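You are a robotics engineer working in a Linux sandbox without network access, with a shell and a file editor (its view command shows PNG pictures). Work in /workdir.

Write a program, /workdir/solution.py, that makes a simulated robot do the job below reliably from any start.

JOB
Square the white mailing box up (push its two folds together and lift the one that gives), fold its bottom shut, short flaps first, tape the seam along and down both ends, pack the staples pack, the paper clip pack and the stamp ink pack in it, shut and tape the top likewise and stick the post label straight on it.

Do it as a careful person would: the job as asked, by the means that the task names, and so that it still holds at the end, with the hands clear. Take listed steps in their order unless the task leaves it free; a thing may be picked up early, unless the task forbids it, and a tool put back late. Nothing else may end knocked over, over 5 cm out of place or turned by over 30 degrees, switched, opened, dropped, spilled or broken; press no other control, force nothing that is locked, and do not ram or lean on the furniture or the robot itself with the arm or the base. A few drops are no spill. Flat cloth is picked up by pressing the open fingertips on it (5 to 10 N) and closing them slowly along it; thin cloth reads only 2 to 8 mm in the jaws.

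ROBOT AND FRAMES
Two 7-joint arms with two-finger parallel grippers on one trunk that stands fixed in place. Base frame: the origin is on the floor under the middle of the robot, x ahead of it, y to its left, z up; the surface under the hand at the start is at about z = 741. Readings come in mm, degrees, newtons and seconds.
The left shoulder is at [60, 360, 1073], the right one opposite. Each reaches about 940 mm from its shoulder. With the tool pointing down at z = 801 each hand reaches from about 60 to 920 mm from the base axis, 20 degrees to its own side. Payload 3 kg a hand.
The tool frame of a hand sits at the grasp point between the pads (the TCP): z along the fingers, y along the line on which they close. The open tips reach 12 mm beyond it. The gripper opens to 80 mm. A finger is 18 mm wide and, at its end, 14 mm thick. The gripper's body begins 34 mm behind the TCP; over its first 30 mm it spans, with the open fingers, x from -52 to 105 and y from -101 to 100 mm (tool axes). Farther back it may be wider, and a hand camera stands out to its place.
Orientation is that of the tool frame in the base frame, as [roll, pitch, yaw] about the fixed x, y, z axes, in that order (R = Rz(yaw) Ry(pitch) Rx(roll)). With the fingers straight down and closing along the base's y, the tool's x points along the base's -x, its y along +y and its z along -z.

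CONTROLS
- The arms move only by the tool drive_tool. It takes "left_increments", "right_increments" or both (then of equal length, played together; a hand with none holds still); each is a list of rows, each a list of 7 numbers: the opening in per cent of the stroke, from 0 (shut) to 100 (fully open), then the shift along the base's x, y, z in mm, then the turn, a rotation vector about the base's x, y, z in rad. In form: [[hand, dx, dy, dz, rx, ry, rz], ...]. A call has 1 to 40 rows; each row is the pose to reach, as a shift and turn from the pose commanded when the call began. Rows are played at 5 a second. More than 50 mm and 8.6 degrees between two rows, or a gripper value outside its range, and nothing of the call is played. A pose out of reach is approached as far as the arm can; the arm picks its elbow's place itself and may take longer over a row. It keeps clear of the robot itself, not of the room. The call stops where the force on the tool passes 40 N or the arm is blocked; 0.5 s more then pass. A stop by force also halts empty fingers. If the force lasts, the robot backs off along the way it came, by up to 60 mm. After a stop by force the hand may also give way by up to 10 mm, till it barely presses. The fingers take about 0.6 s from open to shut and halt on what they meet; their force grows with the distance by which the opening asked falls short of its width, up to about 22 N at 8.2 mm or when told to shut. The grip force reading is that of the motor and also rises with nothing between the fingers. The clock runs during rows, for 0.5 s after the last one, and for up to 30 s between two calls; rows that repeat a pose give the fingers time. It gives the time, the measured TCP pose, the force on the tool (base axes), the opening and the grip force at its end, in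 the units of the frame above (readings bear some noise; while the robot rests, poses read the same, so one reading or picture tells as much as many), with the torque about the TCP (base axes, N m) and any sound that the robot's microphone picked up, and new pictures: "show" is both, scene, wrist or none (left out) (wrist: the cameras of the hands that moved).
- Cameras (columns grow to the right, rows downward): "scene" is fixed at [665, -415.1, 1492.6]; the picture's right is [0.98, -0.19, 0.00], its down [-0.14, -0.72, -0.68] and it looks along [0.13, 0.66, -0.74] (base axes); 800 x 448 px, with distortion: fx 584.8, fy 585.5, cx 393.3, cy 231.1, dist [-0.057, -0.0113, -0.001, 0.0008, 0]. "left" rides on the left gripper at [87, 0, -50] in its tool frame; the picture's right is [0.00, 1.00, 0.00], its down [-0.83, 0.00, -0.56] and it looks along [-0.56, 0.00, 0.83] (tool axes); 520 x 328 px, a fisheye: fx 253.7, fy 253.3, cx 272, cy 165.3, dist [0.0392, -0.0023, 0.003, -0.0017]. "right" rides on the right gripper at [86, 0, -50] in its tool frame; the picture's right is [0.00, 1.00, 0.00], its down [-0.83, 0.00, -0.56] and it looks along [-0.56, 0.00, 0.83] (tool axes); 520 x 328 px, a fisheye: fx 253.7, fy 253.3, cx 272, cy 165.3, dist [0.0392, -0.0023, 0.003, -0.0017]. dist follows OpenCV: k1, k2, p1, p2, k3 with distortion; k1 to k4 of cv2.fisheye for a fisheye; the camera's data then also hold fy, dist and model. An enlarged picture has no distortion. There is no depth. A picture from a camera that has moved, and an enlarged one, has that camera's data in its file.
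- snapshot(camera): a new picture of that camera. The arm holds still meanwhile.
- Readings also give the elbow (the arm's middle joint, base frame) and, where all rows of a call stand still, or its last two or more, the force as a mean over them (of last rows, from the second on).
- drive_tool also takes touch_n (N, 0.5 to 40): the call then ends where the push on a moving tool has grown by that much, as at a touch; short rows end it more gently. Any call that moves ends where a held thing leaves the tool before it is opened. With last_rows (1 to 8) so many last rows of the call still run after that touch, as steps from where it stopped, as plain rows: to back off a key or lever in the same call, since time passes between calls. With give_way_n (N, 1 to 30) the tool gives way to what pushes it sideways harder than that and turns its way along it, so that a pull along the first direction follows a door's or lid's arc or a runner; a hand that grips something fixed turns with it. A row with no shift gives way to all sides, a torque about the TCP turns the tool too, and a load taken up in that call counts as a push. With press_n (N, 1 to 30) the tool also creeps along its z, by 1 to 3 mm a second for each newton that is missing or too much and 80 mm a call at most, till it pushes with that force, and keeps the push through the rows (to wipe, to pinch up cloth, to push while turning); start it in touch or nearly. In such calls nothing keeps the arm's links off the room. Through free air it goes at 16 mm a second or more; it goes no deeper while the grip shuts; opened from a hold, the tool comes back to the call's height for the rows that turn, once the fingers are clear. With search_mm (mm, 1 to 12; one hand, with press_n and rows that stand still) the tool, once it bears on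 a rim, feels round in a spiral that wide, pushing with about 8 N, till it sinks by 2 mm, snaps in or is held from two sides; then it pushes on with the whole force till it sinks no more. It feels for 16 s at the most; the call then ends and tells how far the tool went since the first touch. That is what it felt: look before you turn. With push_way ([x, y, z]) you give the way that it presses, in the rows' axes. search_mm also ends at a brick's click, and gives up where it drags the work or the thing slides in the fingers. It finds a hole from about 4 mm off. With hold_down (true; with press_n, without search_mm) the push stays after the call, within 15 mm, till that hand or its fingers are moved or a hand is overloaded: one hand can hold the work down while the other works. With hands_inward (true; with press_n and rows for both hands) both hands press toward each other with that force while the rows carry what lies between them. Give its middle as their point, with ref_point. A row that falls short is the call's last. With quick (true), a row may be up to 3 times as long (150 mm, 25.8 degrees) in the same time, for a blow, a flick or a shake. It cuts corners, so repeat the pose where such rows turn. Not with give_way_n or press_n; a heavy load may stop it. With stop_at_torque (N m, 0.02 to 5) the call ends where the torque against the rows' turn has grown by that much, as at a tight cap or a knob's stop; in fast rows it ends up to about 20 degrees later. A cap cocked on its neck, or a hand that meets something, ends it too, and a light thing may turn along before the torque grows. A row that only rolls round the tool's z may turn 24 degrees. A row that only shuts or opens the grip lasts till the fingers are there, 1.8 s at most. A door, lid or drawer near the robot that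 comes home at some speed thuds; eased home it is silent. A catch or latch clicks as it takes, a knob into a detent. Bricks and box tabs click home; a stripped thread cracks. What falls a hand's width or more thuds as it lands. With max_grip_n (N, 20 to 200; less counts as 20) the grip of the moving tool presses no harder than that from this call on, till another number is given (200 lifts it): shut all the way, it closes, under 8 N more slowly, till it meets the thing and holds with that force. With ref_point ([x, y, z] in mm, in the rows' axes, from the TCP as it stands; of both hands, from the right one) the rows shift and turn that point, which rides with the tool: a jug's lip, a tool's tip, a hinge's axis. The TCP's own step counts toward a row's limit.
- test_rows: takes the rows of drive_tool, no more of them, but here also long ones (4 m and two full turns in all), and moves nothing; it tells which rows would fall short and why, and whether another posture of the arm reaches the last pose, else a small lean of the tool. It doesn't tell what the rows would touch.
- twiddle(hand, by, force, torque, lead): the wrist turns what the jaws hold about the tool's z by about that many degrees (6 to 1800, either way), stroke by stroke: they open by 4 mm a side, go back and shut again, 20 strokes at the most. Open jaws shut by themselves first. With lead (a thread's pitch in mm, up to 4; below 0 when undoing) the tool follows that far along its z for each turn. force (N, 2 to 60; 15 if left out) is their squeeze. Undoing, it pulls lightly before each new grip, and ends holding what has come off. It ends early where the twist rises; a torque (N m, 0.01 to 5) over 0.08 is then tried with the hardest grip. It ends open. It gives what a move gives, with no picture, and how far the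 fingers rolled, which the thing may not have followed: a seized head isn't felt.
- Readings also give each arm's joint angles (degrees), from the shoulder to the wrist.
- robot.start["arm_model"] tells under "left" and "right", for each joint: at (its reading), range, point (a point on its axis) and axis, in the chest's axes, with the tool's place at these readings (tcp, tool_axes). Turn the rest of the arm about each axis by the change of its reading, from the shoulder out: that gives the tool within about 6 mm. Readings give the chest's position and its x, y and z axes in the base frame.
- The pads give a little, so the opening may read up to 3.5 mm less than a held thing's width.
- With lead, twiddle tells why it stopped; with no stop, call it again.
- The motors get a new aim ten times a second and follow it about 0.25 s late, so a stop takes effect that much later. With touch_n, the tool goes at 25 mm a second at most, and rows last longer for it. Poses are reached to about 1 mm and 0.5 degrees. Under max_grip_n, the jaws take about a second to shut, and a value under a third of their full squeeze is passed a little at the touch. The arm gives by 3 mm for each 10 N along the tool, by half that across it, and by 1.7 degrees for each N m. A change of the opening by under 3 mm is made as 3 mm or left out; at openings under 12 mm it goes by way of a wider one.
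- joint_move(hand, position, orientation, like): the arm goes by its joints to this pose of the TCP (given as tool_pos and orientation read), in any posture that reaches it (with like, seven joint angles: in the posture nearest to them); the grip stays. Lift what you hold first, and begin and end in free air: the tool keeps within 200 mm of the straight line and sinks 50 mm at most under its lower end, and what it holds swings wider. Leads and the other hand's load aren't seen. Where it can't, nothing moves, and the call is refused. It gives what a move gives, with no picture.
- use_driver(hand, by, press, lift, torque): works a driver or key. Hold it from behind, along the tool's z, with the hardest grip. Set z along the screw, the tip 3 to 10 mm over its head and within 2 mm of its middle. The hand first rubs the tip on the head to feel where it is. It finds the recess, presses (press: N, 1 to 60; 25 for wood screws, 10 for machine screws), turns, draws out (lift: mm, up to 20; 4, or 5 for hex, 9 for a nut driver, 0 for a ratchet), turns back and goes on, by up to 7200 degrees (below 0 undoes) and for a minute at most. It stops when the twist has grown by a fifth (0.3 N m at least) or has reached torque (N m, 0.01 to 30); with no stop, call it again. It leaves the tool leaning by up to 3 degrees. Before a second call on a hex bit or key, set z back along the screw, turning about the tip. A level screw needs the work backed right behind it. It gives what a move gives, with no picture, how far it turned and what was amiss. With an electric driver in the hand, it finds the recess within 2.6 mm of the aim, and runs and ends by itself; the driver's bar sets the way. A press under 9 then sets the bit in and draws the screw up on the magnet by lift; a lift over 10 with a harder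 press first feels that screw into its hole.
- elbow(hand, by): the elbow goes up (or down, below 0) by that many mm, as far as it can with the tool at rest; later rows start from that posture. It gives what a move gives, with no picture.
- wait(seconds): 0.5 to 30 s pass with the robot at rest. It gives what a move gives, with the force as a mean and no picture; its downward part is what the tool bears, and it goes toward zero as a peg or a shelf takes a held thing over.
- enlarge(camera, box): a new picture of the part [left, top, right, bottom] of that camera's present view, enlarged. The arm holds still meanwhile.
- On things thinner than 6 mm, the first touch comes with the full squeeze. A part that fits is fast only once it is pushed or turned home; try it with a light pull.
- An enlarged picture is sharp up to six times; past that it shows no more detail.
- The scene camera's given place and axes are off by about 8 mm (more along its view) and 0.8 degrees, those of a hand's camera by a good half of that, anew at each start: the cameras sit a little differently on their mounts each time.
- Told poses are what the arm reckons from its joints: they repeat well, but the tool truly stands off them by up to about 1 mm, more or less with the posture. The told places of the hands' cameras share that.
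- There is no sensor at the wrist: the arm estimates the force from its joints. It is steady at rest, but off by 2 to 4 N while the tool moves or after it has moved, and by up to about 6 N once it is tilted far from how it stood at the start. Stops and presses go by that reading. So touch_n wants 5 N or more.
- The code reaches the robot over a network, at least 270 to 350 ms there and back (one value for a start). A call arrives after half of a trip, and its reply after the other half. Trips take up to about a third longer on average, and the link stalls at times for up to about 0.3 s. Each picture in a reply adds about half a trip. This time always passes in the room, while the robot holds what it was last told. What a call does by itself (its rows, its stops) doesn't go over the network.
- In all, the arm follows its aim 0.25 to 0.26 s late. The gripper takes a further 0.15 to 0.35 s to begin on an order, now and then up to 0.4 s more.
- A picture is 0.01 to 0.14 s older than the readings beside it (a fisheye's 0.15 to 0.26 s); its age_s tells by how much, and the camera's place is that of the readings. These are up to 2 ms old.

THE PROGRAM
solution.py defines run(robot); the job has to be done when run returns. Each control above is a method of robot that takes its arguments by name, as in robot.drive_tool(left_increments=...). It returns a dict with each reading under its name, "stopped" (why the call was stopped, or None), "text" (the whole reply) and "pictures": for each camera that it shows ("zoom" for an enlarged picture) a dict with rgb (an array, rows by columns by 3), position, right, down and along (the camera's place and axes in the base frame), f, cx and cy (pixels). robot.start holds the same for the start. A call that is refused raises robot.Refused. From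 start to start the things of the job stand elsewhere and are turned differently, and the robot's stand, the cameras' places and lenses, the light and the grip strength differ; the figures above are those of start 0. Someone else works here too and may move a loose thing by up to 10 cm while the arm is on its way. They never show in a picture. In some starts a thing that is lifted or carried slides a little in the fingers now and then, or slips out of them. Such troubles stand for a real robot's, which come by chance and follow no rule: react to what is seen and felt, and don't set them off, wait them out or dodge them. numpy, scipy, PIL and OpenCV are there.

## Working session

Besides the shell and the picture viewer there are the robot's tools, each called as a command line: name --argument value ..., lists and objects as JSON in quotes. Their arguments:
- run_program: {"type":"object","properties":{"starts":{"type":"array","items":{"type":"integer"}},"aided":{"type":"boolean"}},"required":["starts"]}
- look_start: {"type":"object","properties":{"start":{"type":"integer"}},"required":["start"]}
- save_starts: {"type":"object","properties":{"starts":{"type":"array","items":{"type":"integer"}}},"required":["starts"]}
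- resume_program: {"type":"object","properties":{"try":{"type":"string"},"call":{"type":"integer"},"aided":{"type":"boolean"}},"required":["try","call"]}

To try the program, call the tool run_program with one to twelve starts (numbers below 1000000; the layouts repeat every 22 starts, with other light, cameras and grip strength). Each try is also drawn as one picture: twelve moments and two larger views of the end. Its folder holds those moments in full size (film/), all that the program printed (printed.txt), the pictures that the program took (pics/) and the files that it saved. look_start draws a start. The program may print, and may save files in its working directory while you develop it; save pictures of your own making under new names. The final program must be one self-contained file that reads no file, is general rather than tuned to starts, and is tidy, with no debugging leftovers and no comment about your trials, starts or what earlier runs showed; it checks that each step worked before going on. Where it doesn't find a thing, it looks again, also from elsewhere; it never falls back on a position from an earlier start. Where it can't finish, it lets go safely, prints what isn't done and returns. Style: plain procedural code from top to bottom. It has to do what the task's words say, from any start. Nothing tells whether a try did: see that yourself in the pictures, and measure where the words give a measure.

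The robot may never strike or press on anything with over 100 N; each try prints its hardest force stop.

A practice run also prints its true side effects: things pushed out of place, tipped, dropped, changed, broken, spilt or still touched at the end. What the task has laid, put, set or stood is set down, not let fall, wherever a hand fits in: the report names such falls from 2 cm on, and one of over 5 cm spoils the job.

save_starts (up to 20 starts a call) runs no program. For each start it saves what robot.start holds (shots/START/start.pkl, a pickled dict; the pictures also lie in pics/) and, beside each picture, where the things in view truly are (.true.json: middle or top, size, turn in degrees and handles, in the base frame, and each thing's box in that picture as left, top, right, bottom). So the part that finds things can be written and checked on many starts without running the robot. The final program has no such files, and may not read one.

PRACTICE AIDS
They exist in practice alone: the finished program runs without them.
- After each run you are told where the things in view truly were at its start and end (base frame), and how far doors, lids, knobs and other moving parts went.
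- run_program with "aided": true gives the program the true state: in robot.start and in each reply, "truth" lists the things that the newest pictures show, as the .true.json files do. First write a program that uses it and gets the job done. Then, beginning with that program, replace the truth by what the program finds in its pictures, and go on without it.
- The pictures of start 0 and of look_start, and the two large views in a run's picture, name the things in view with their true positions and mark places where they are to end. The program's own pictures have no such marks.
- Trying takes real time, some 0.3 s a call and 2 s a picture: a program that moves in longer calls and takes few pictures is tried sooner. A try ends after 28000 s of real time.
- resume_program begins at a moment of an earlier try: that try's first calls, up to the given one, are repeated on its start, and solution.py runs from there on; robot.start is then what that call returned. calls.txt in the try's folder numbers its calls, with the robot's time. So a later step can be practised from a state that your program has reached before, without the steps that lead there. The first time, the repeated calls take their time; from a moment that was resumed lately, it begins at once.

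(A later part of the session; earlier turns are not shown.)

View /workdir/v/203.png

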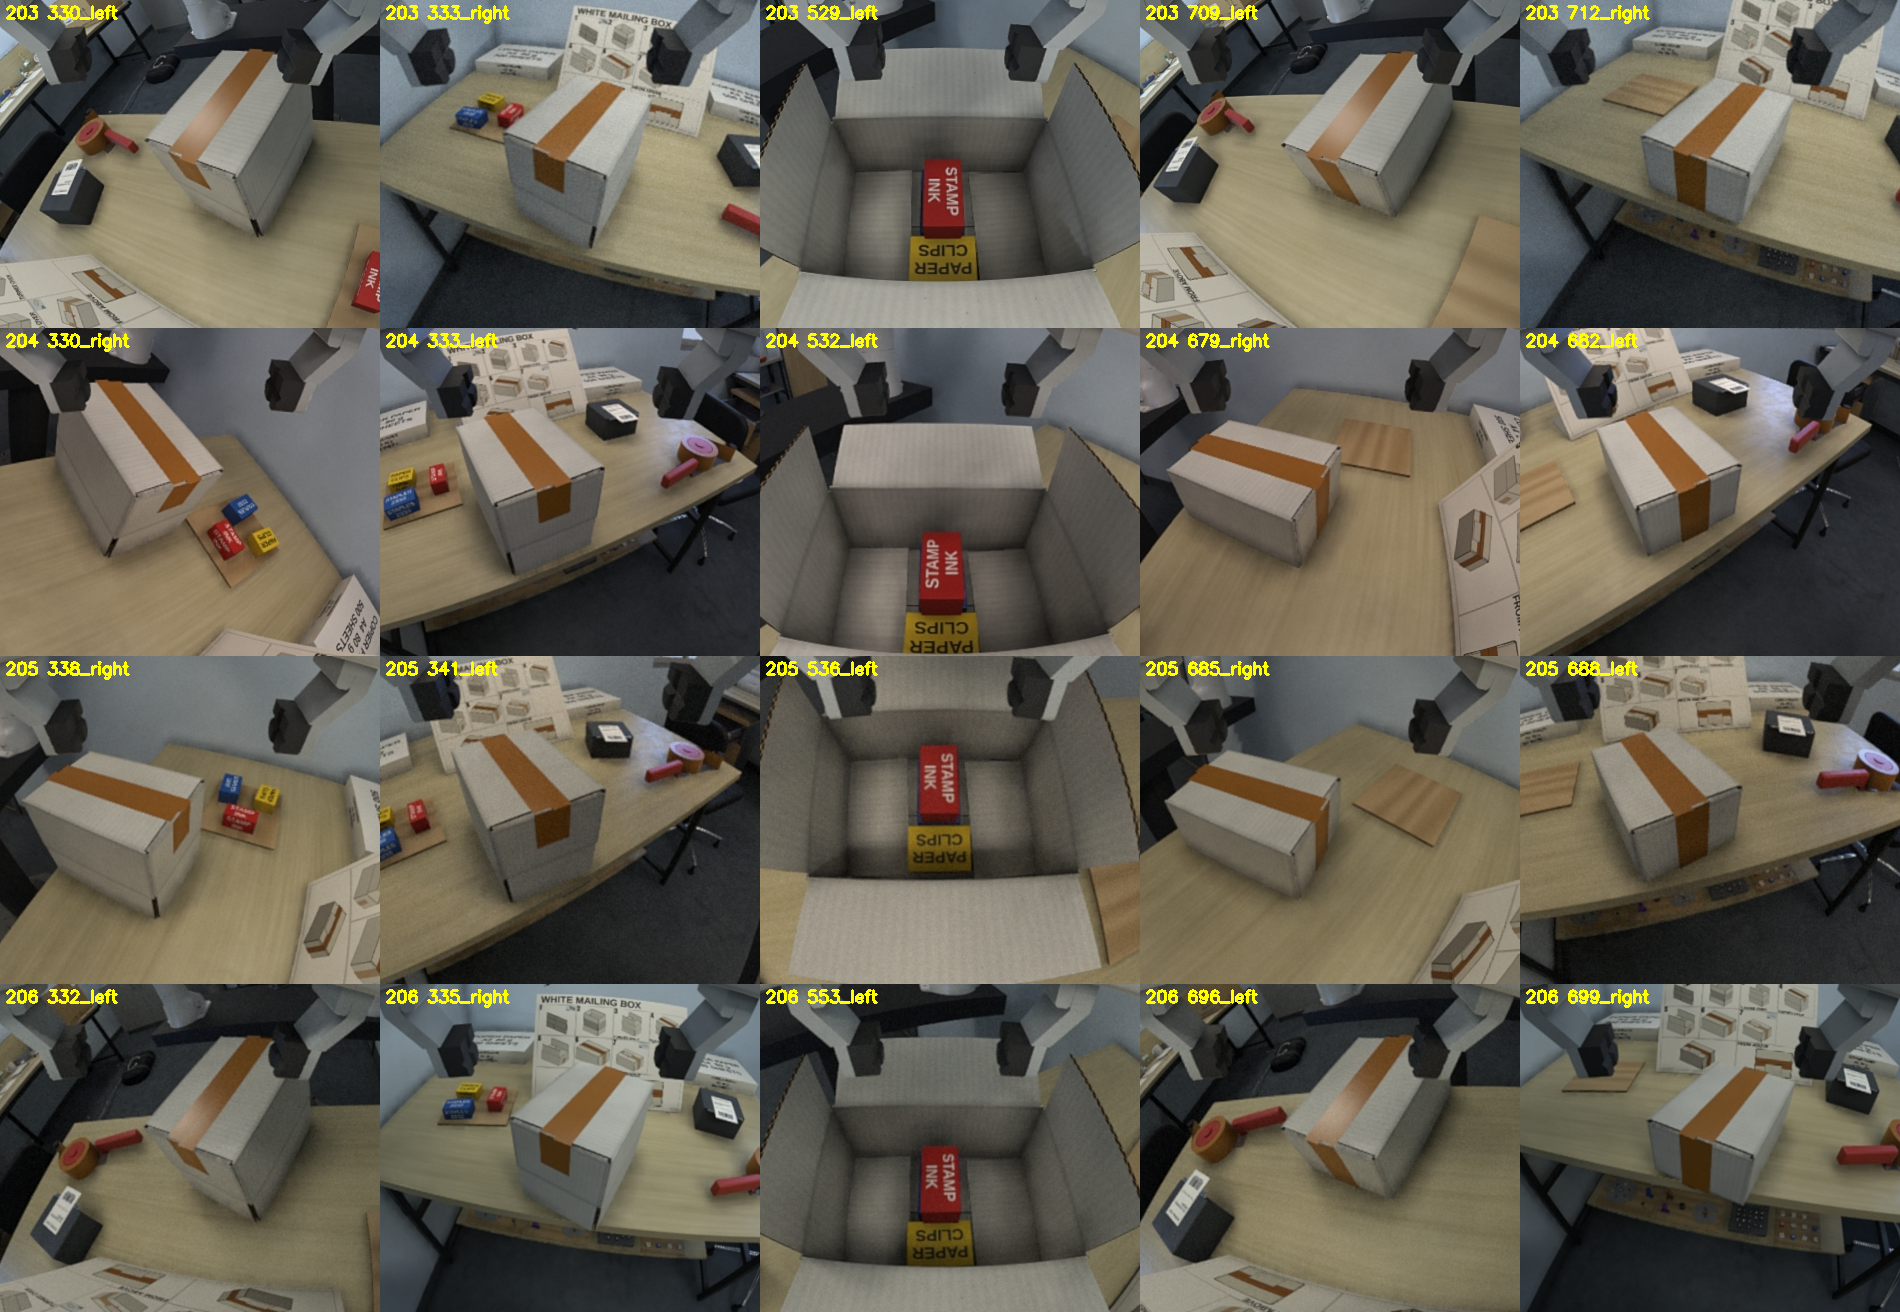

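View /workdir/v/199.png

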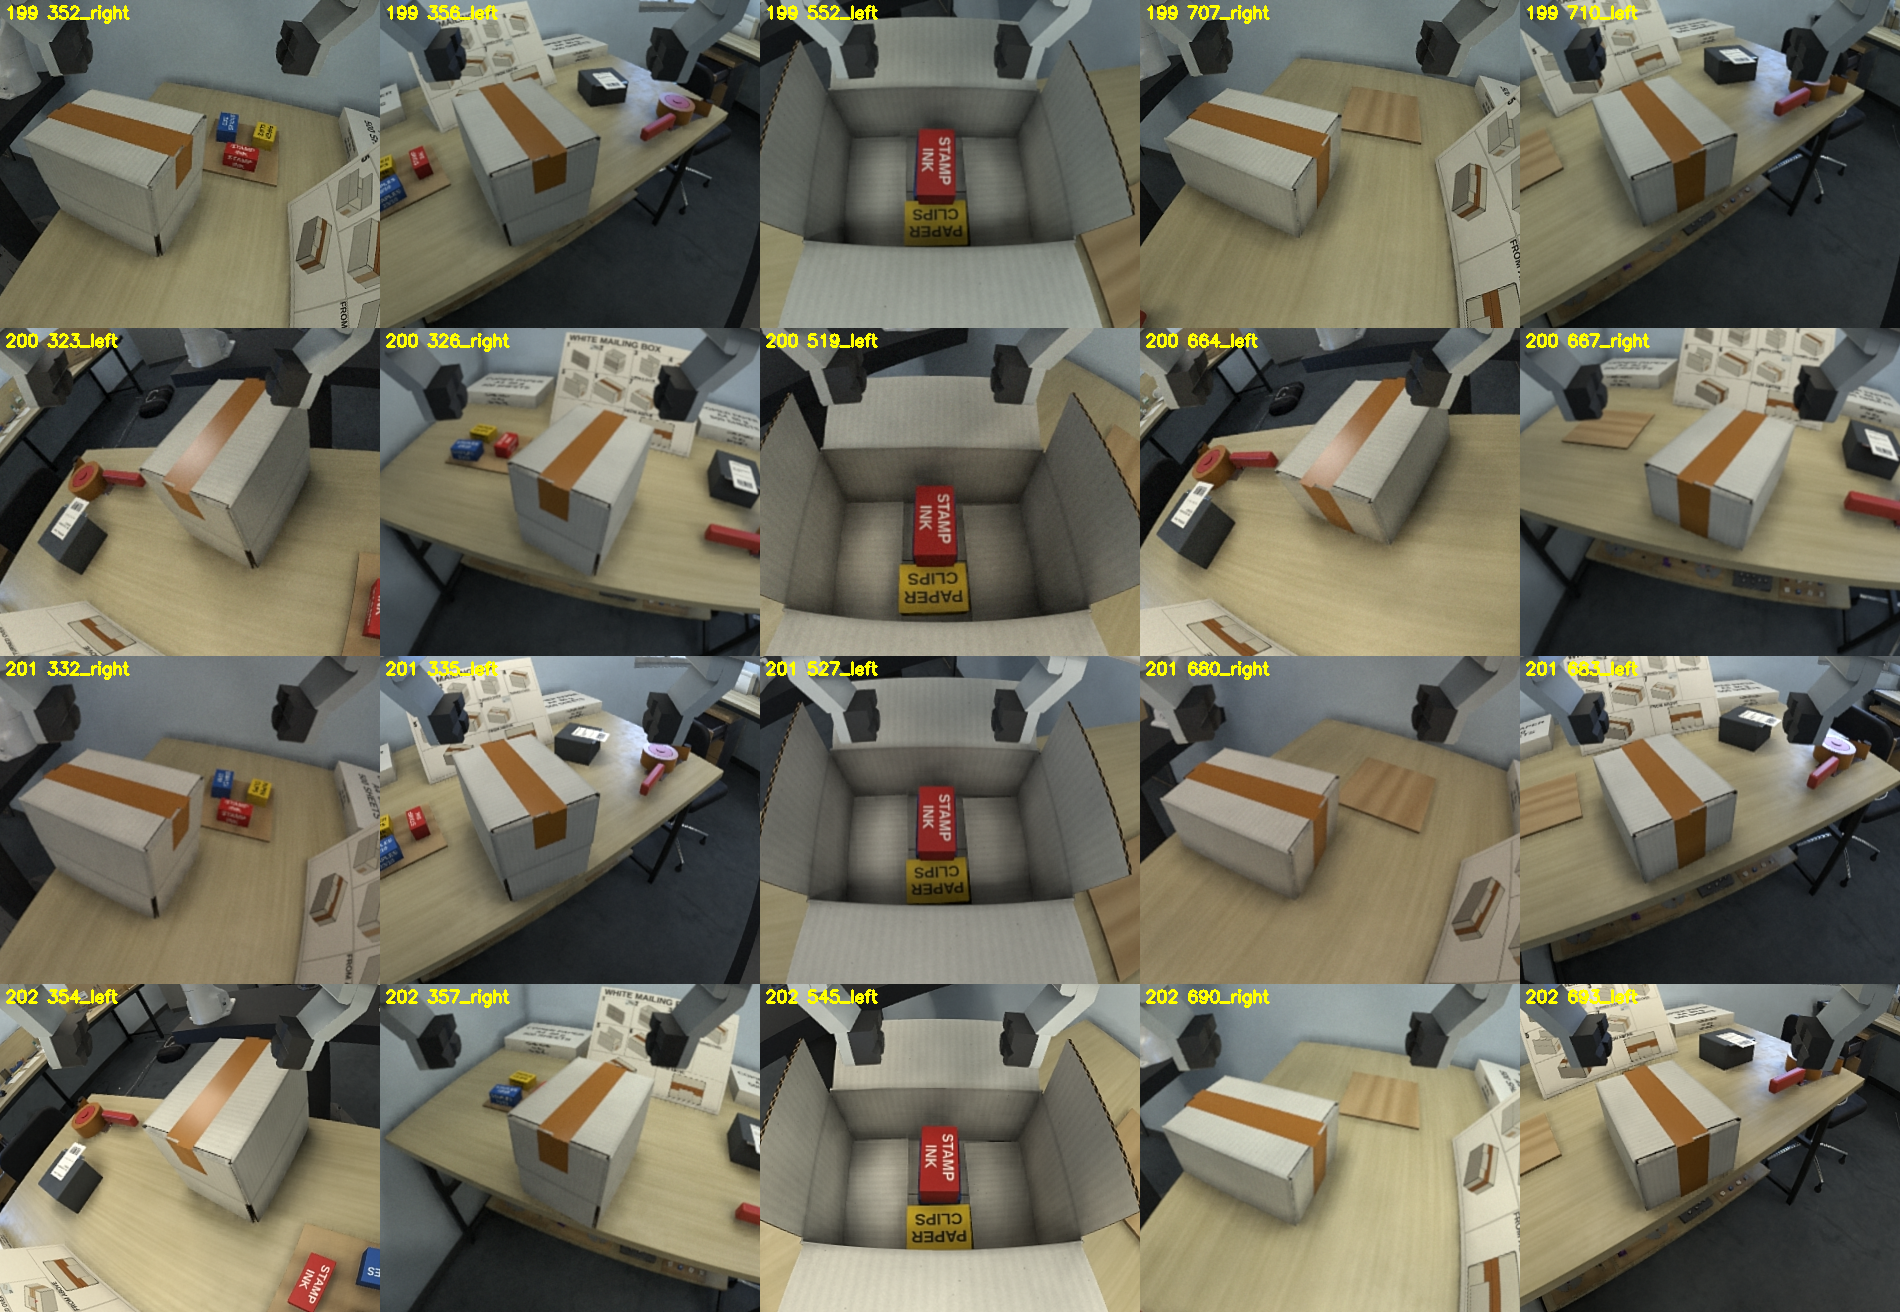

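View /workdir/v/183.png

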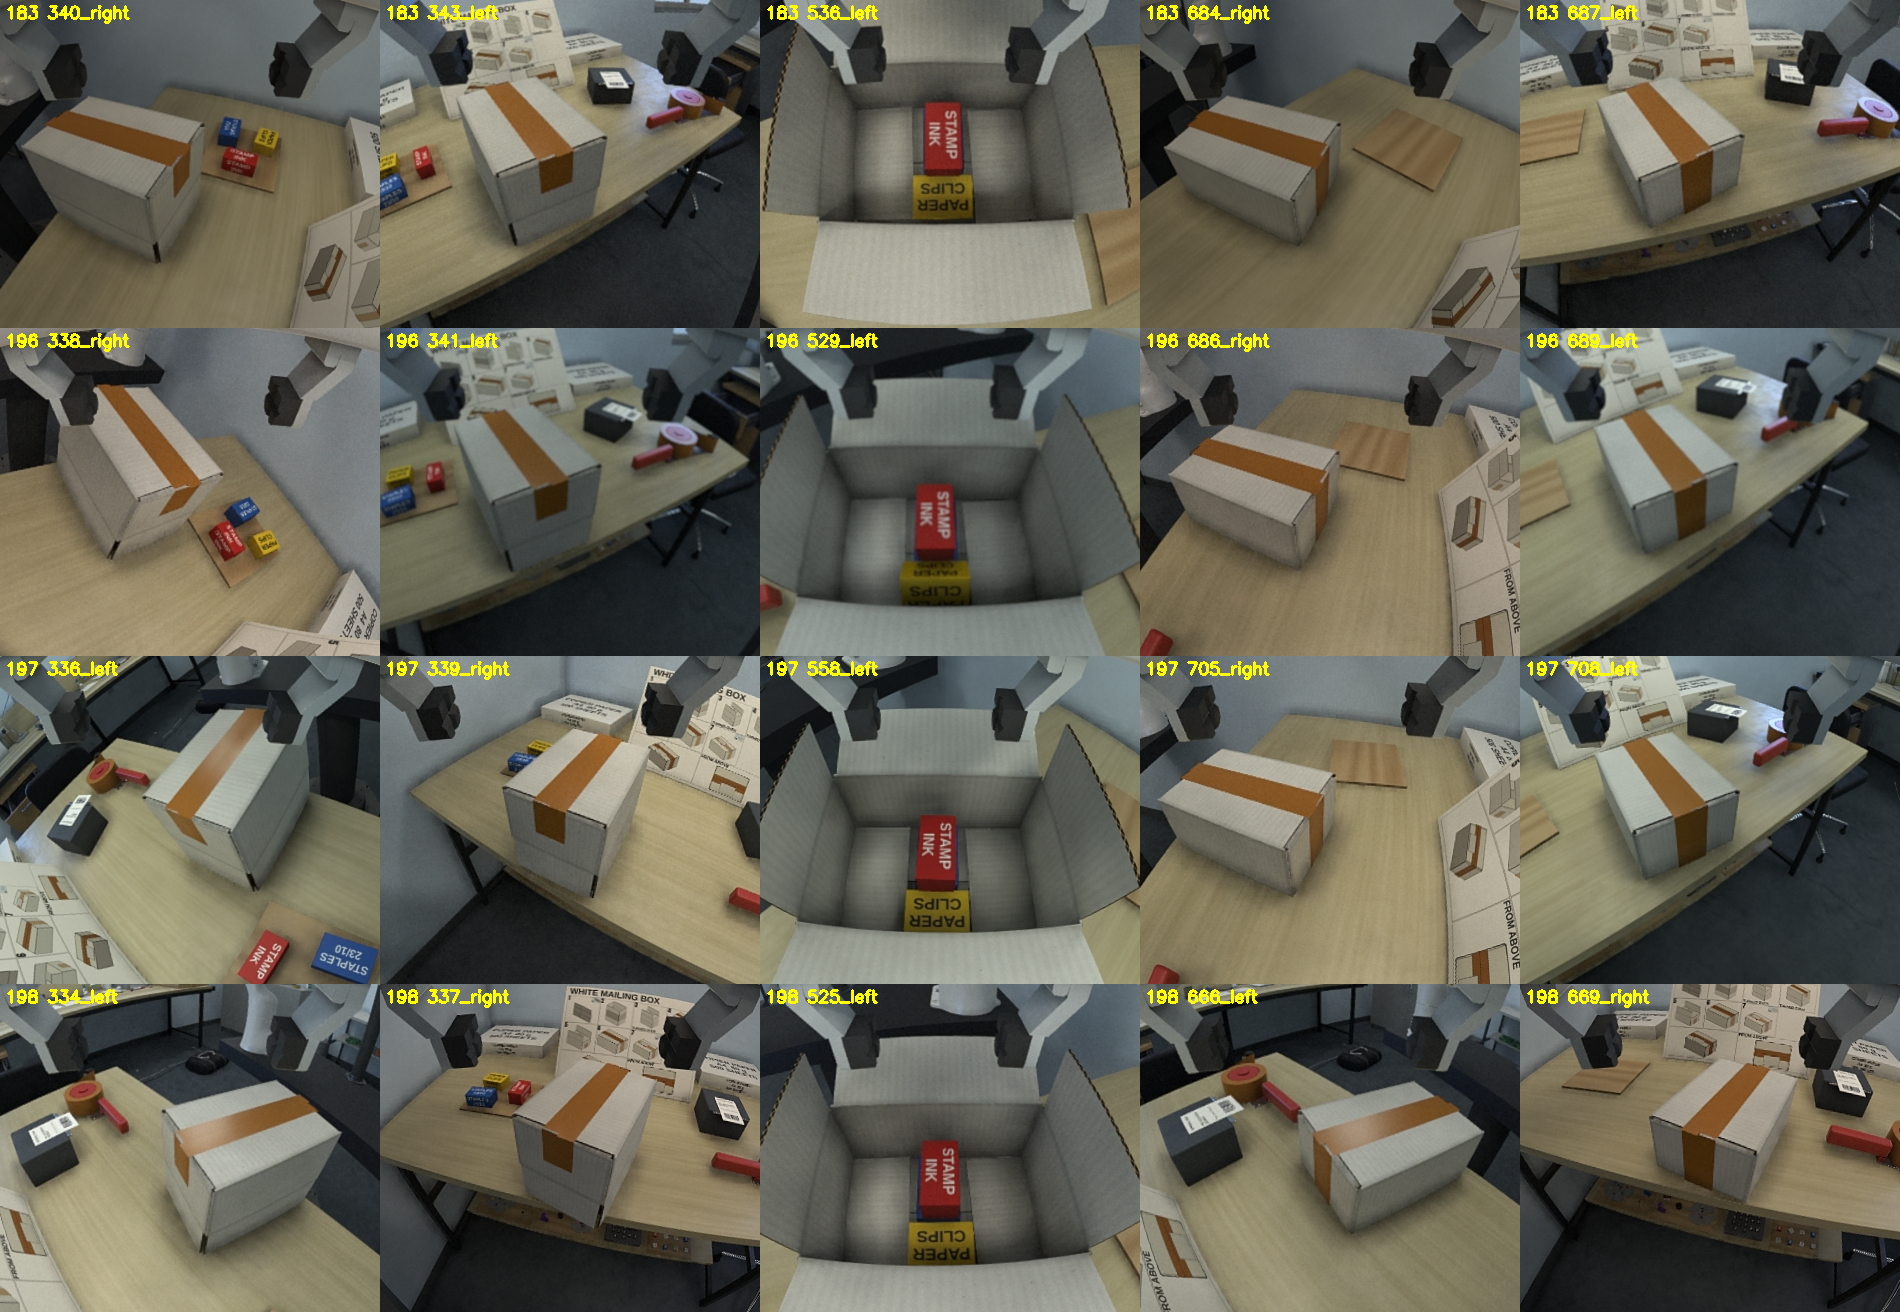

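View /workdir/v/a.png

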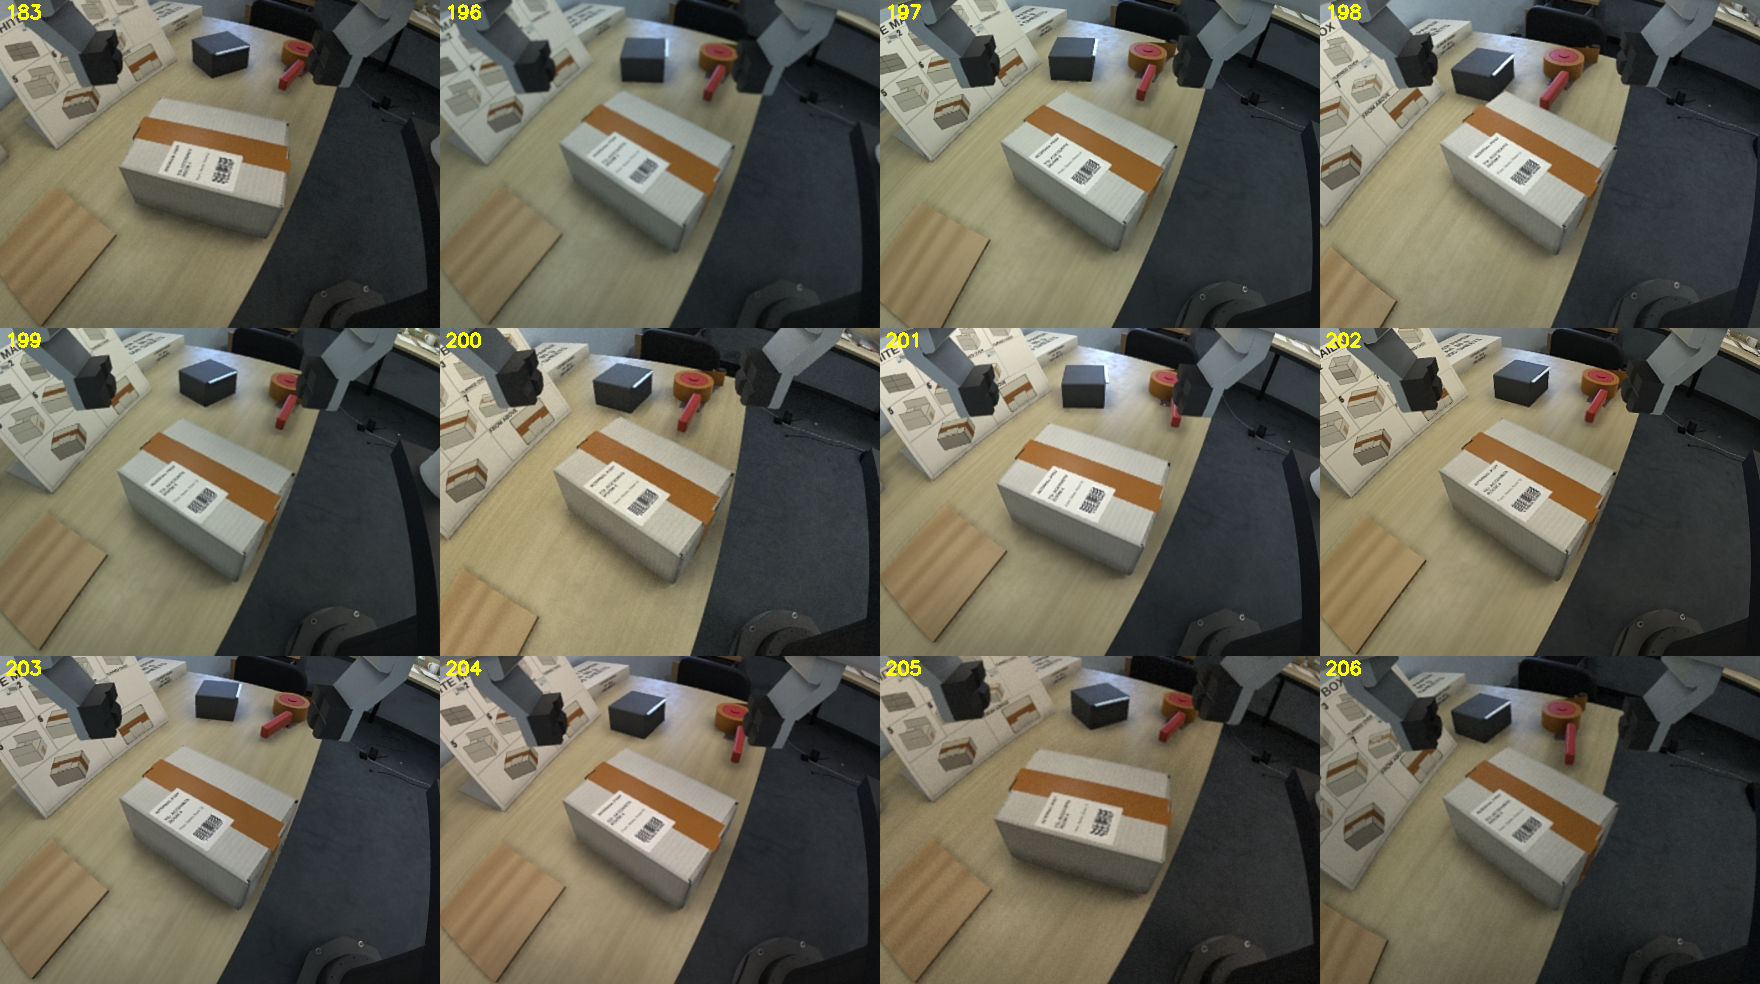

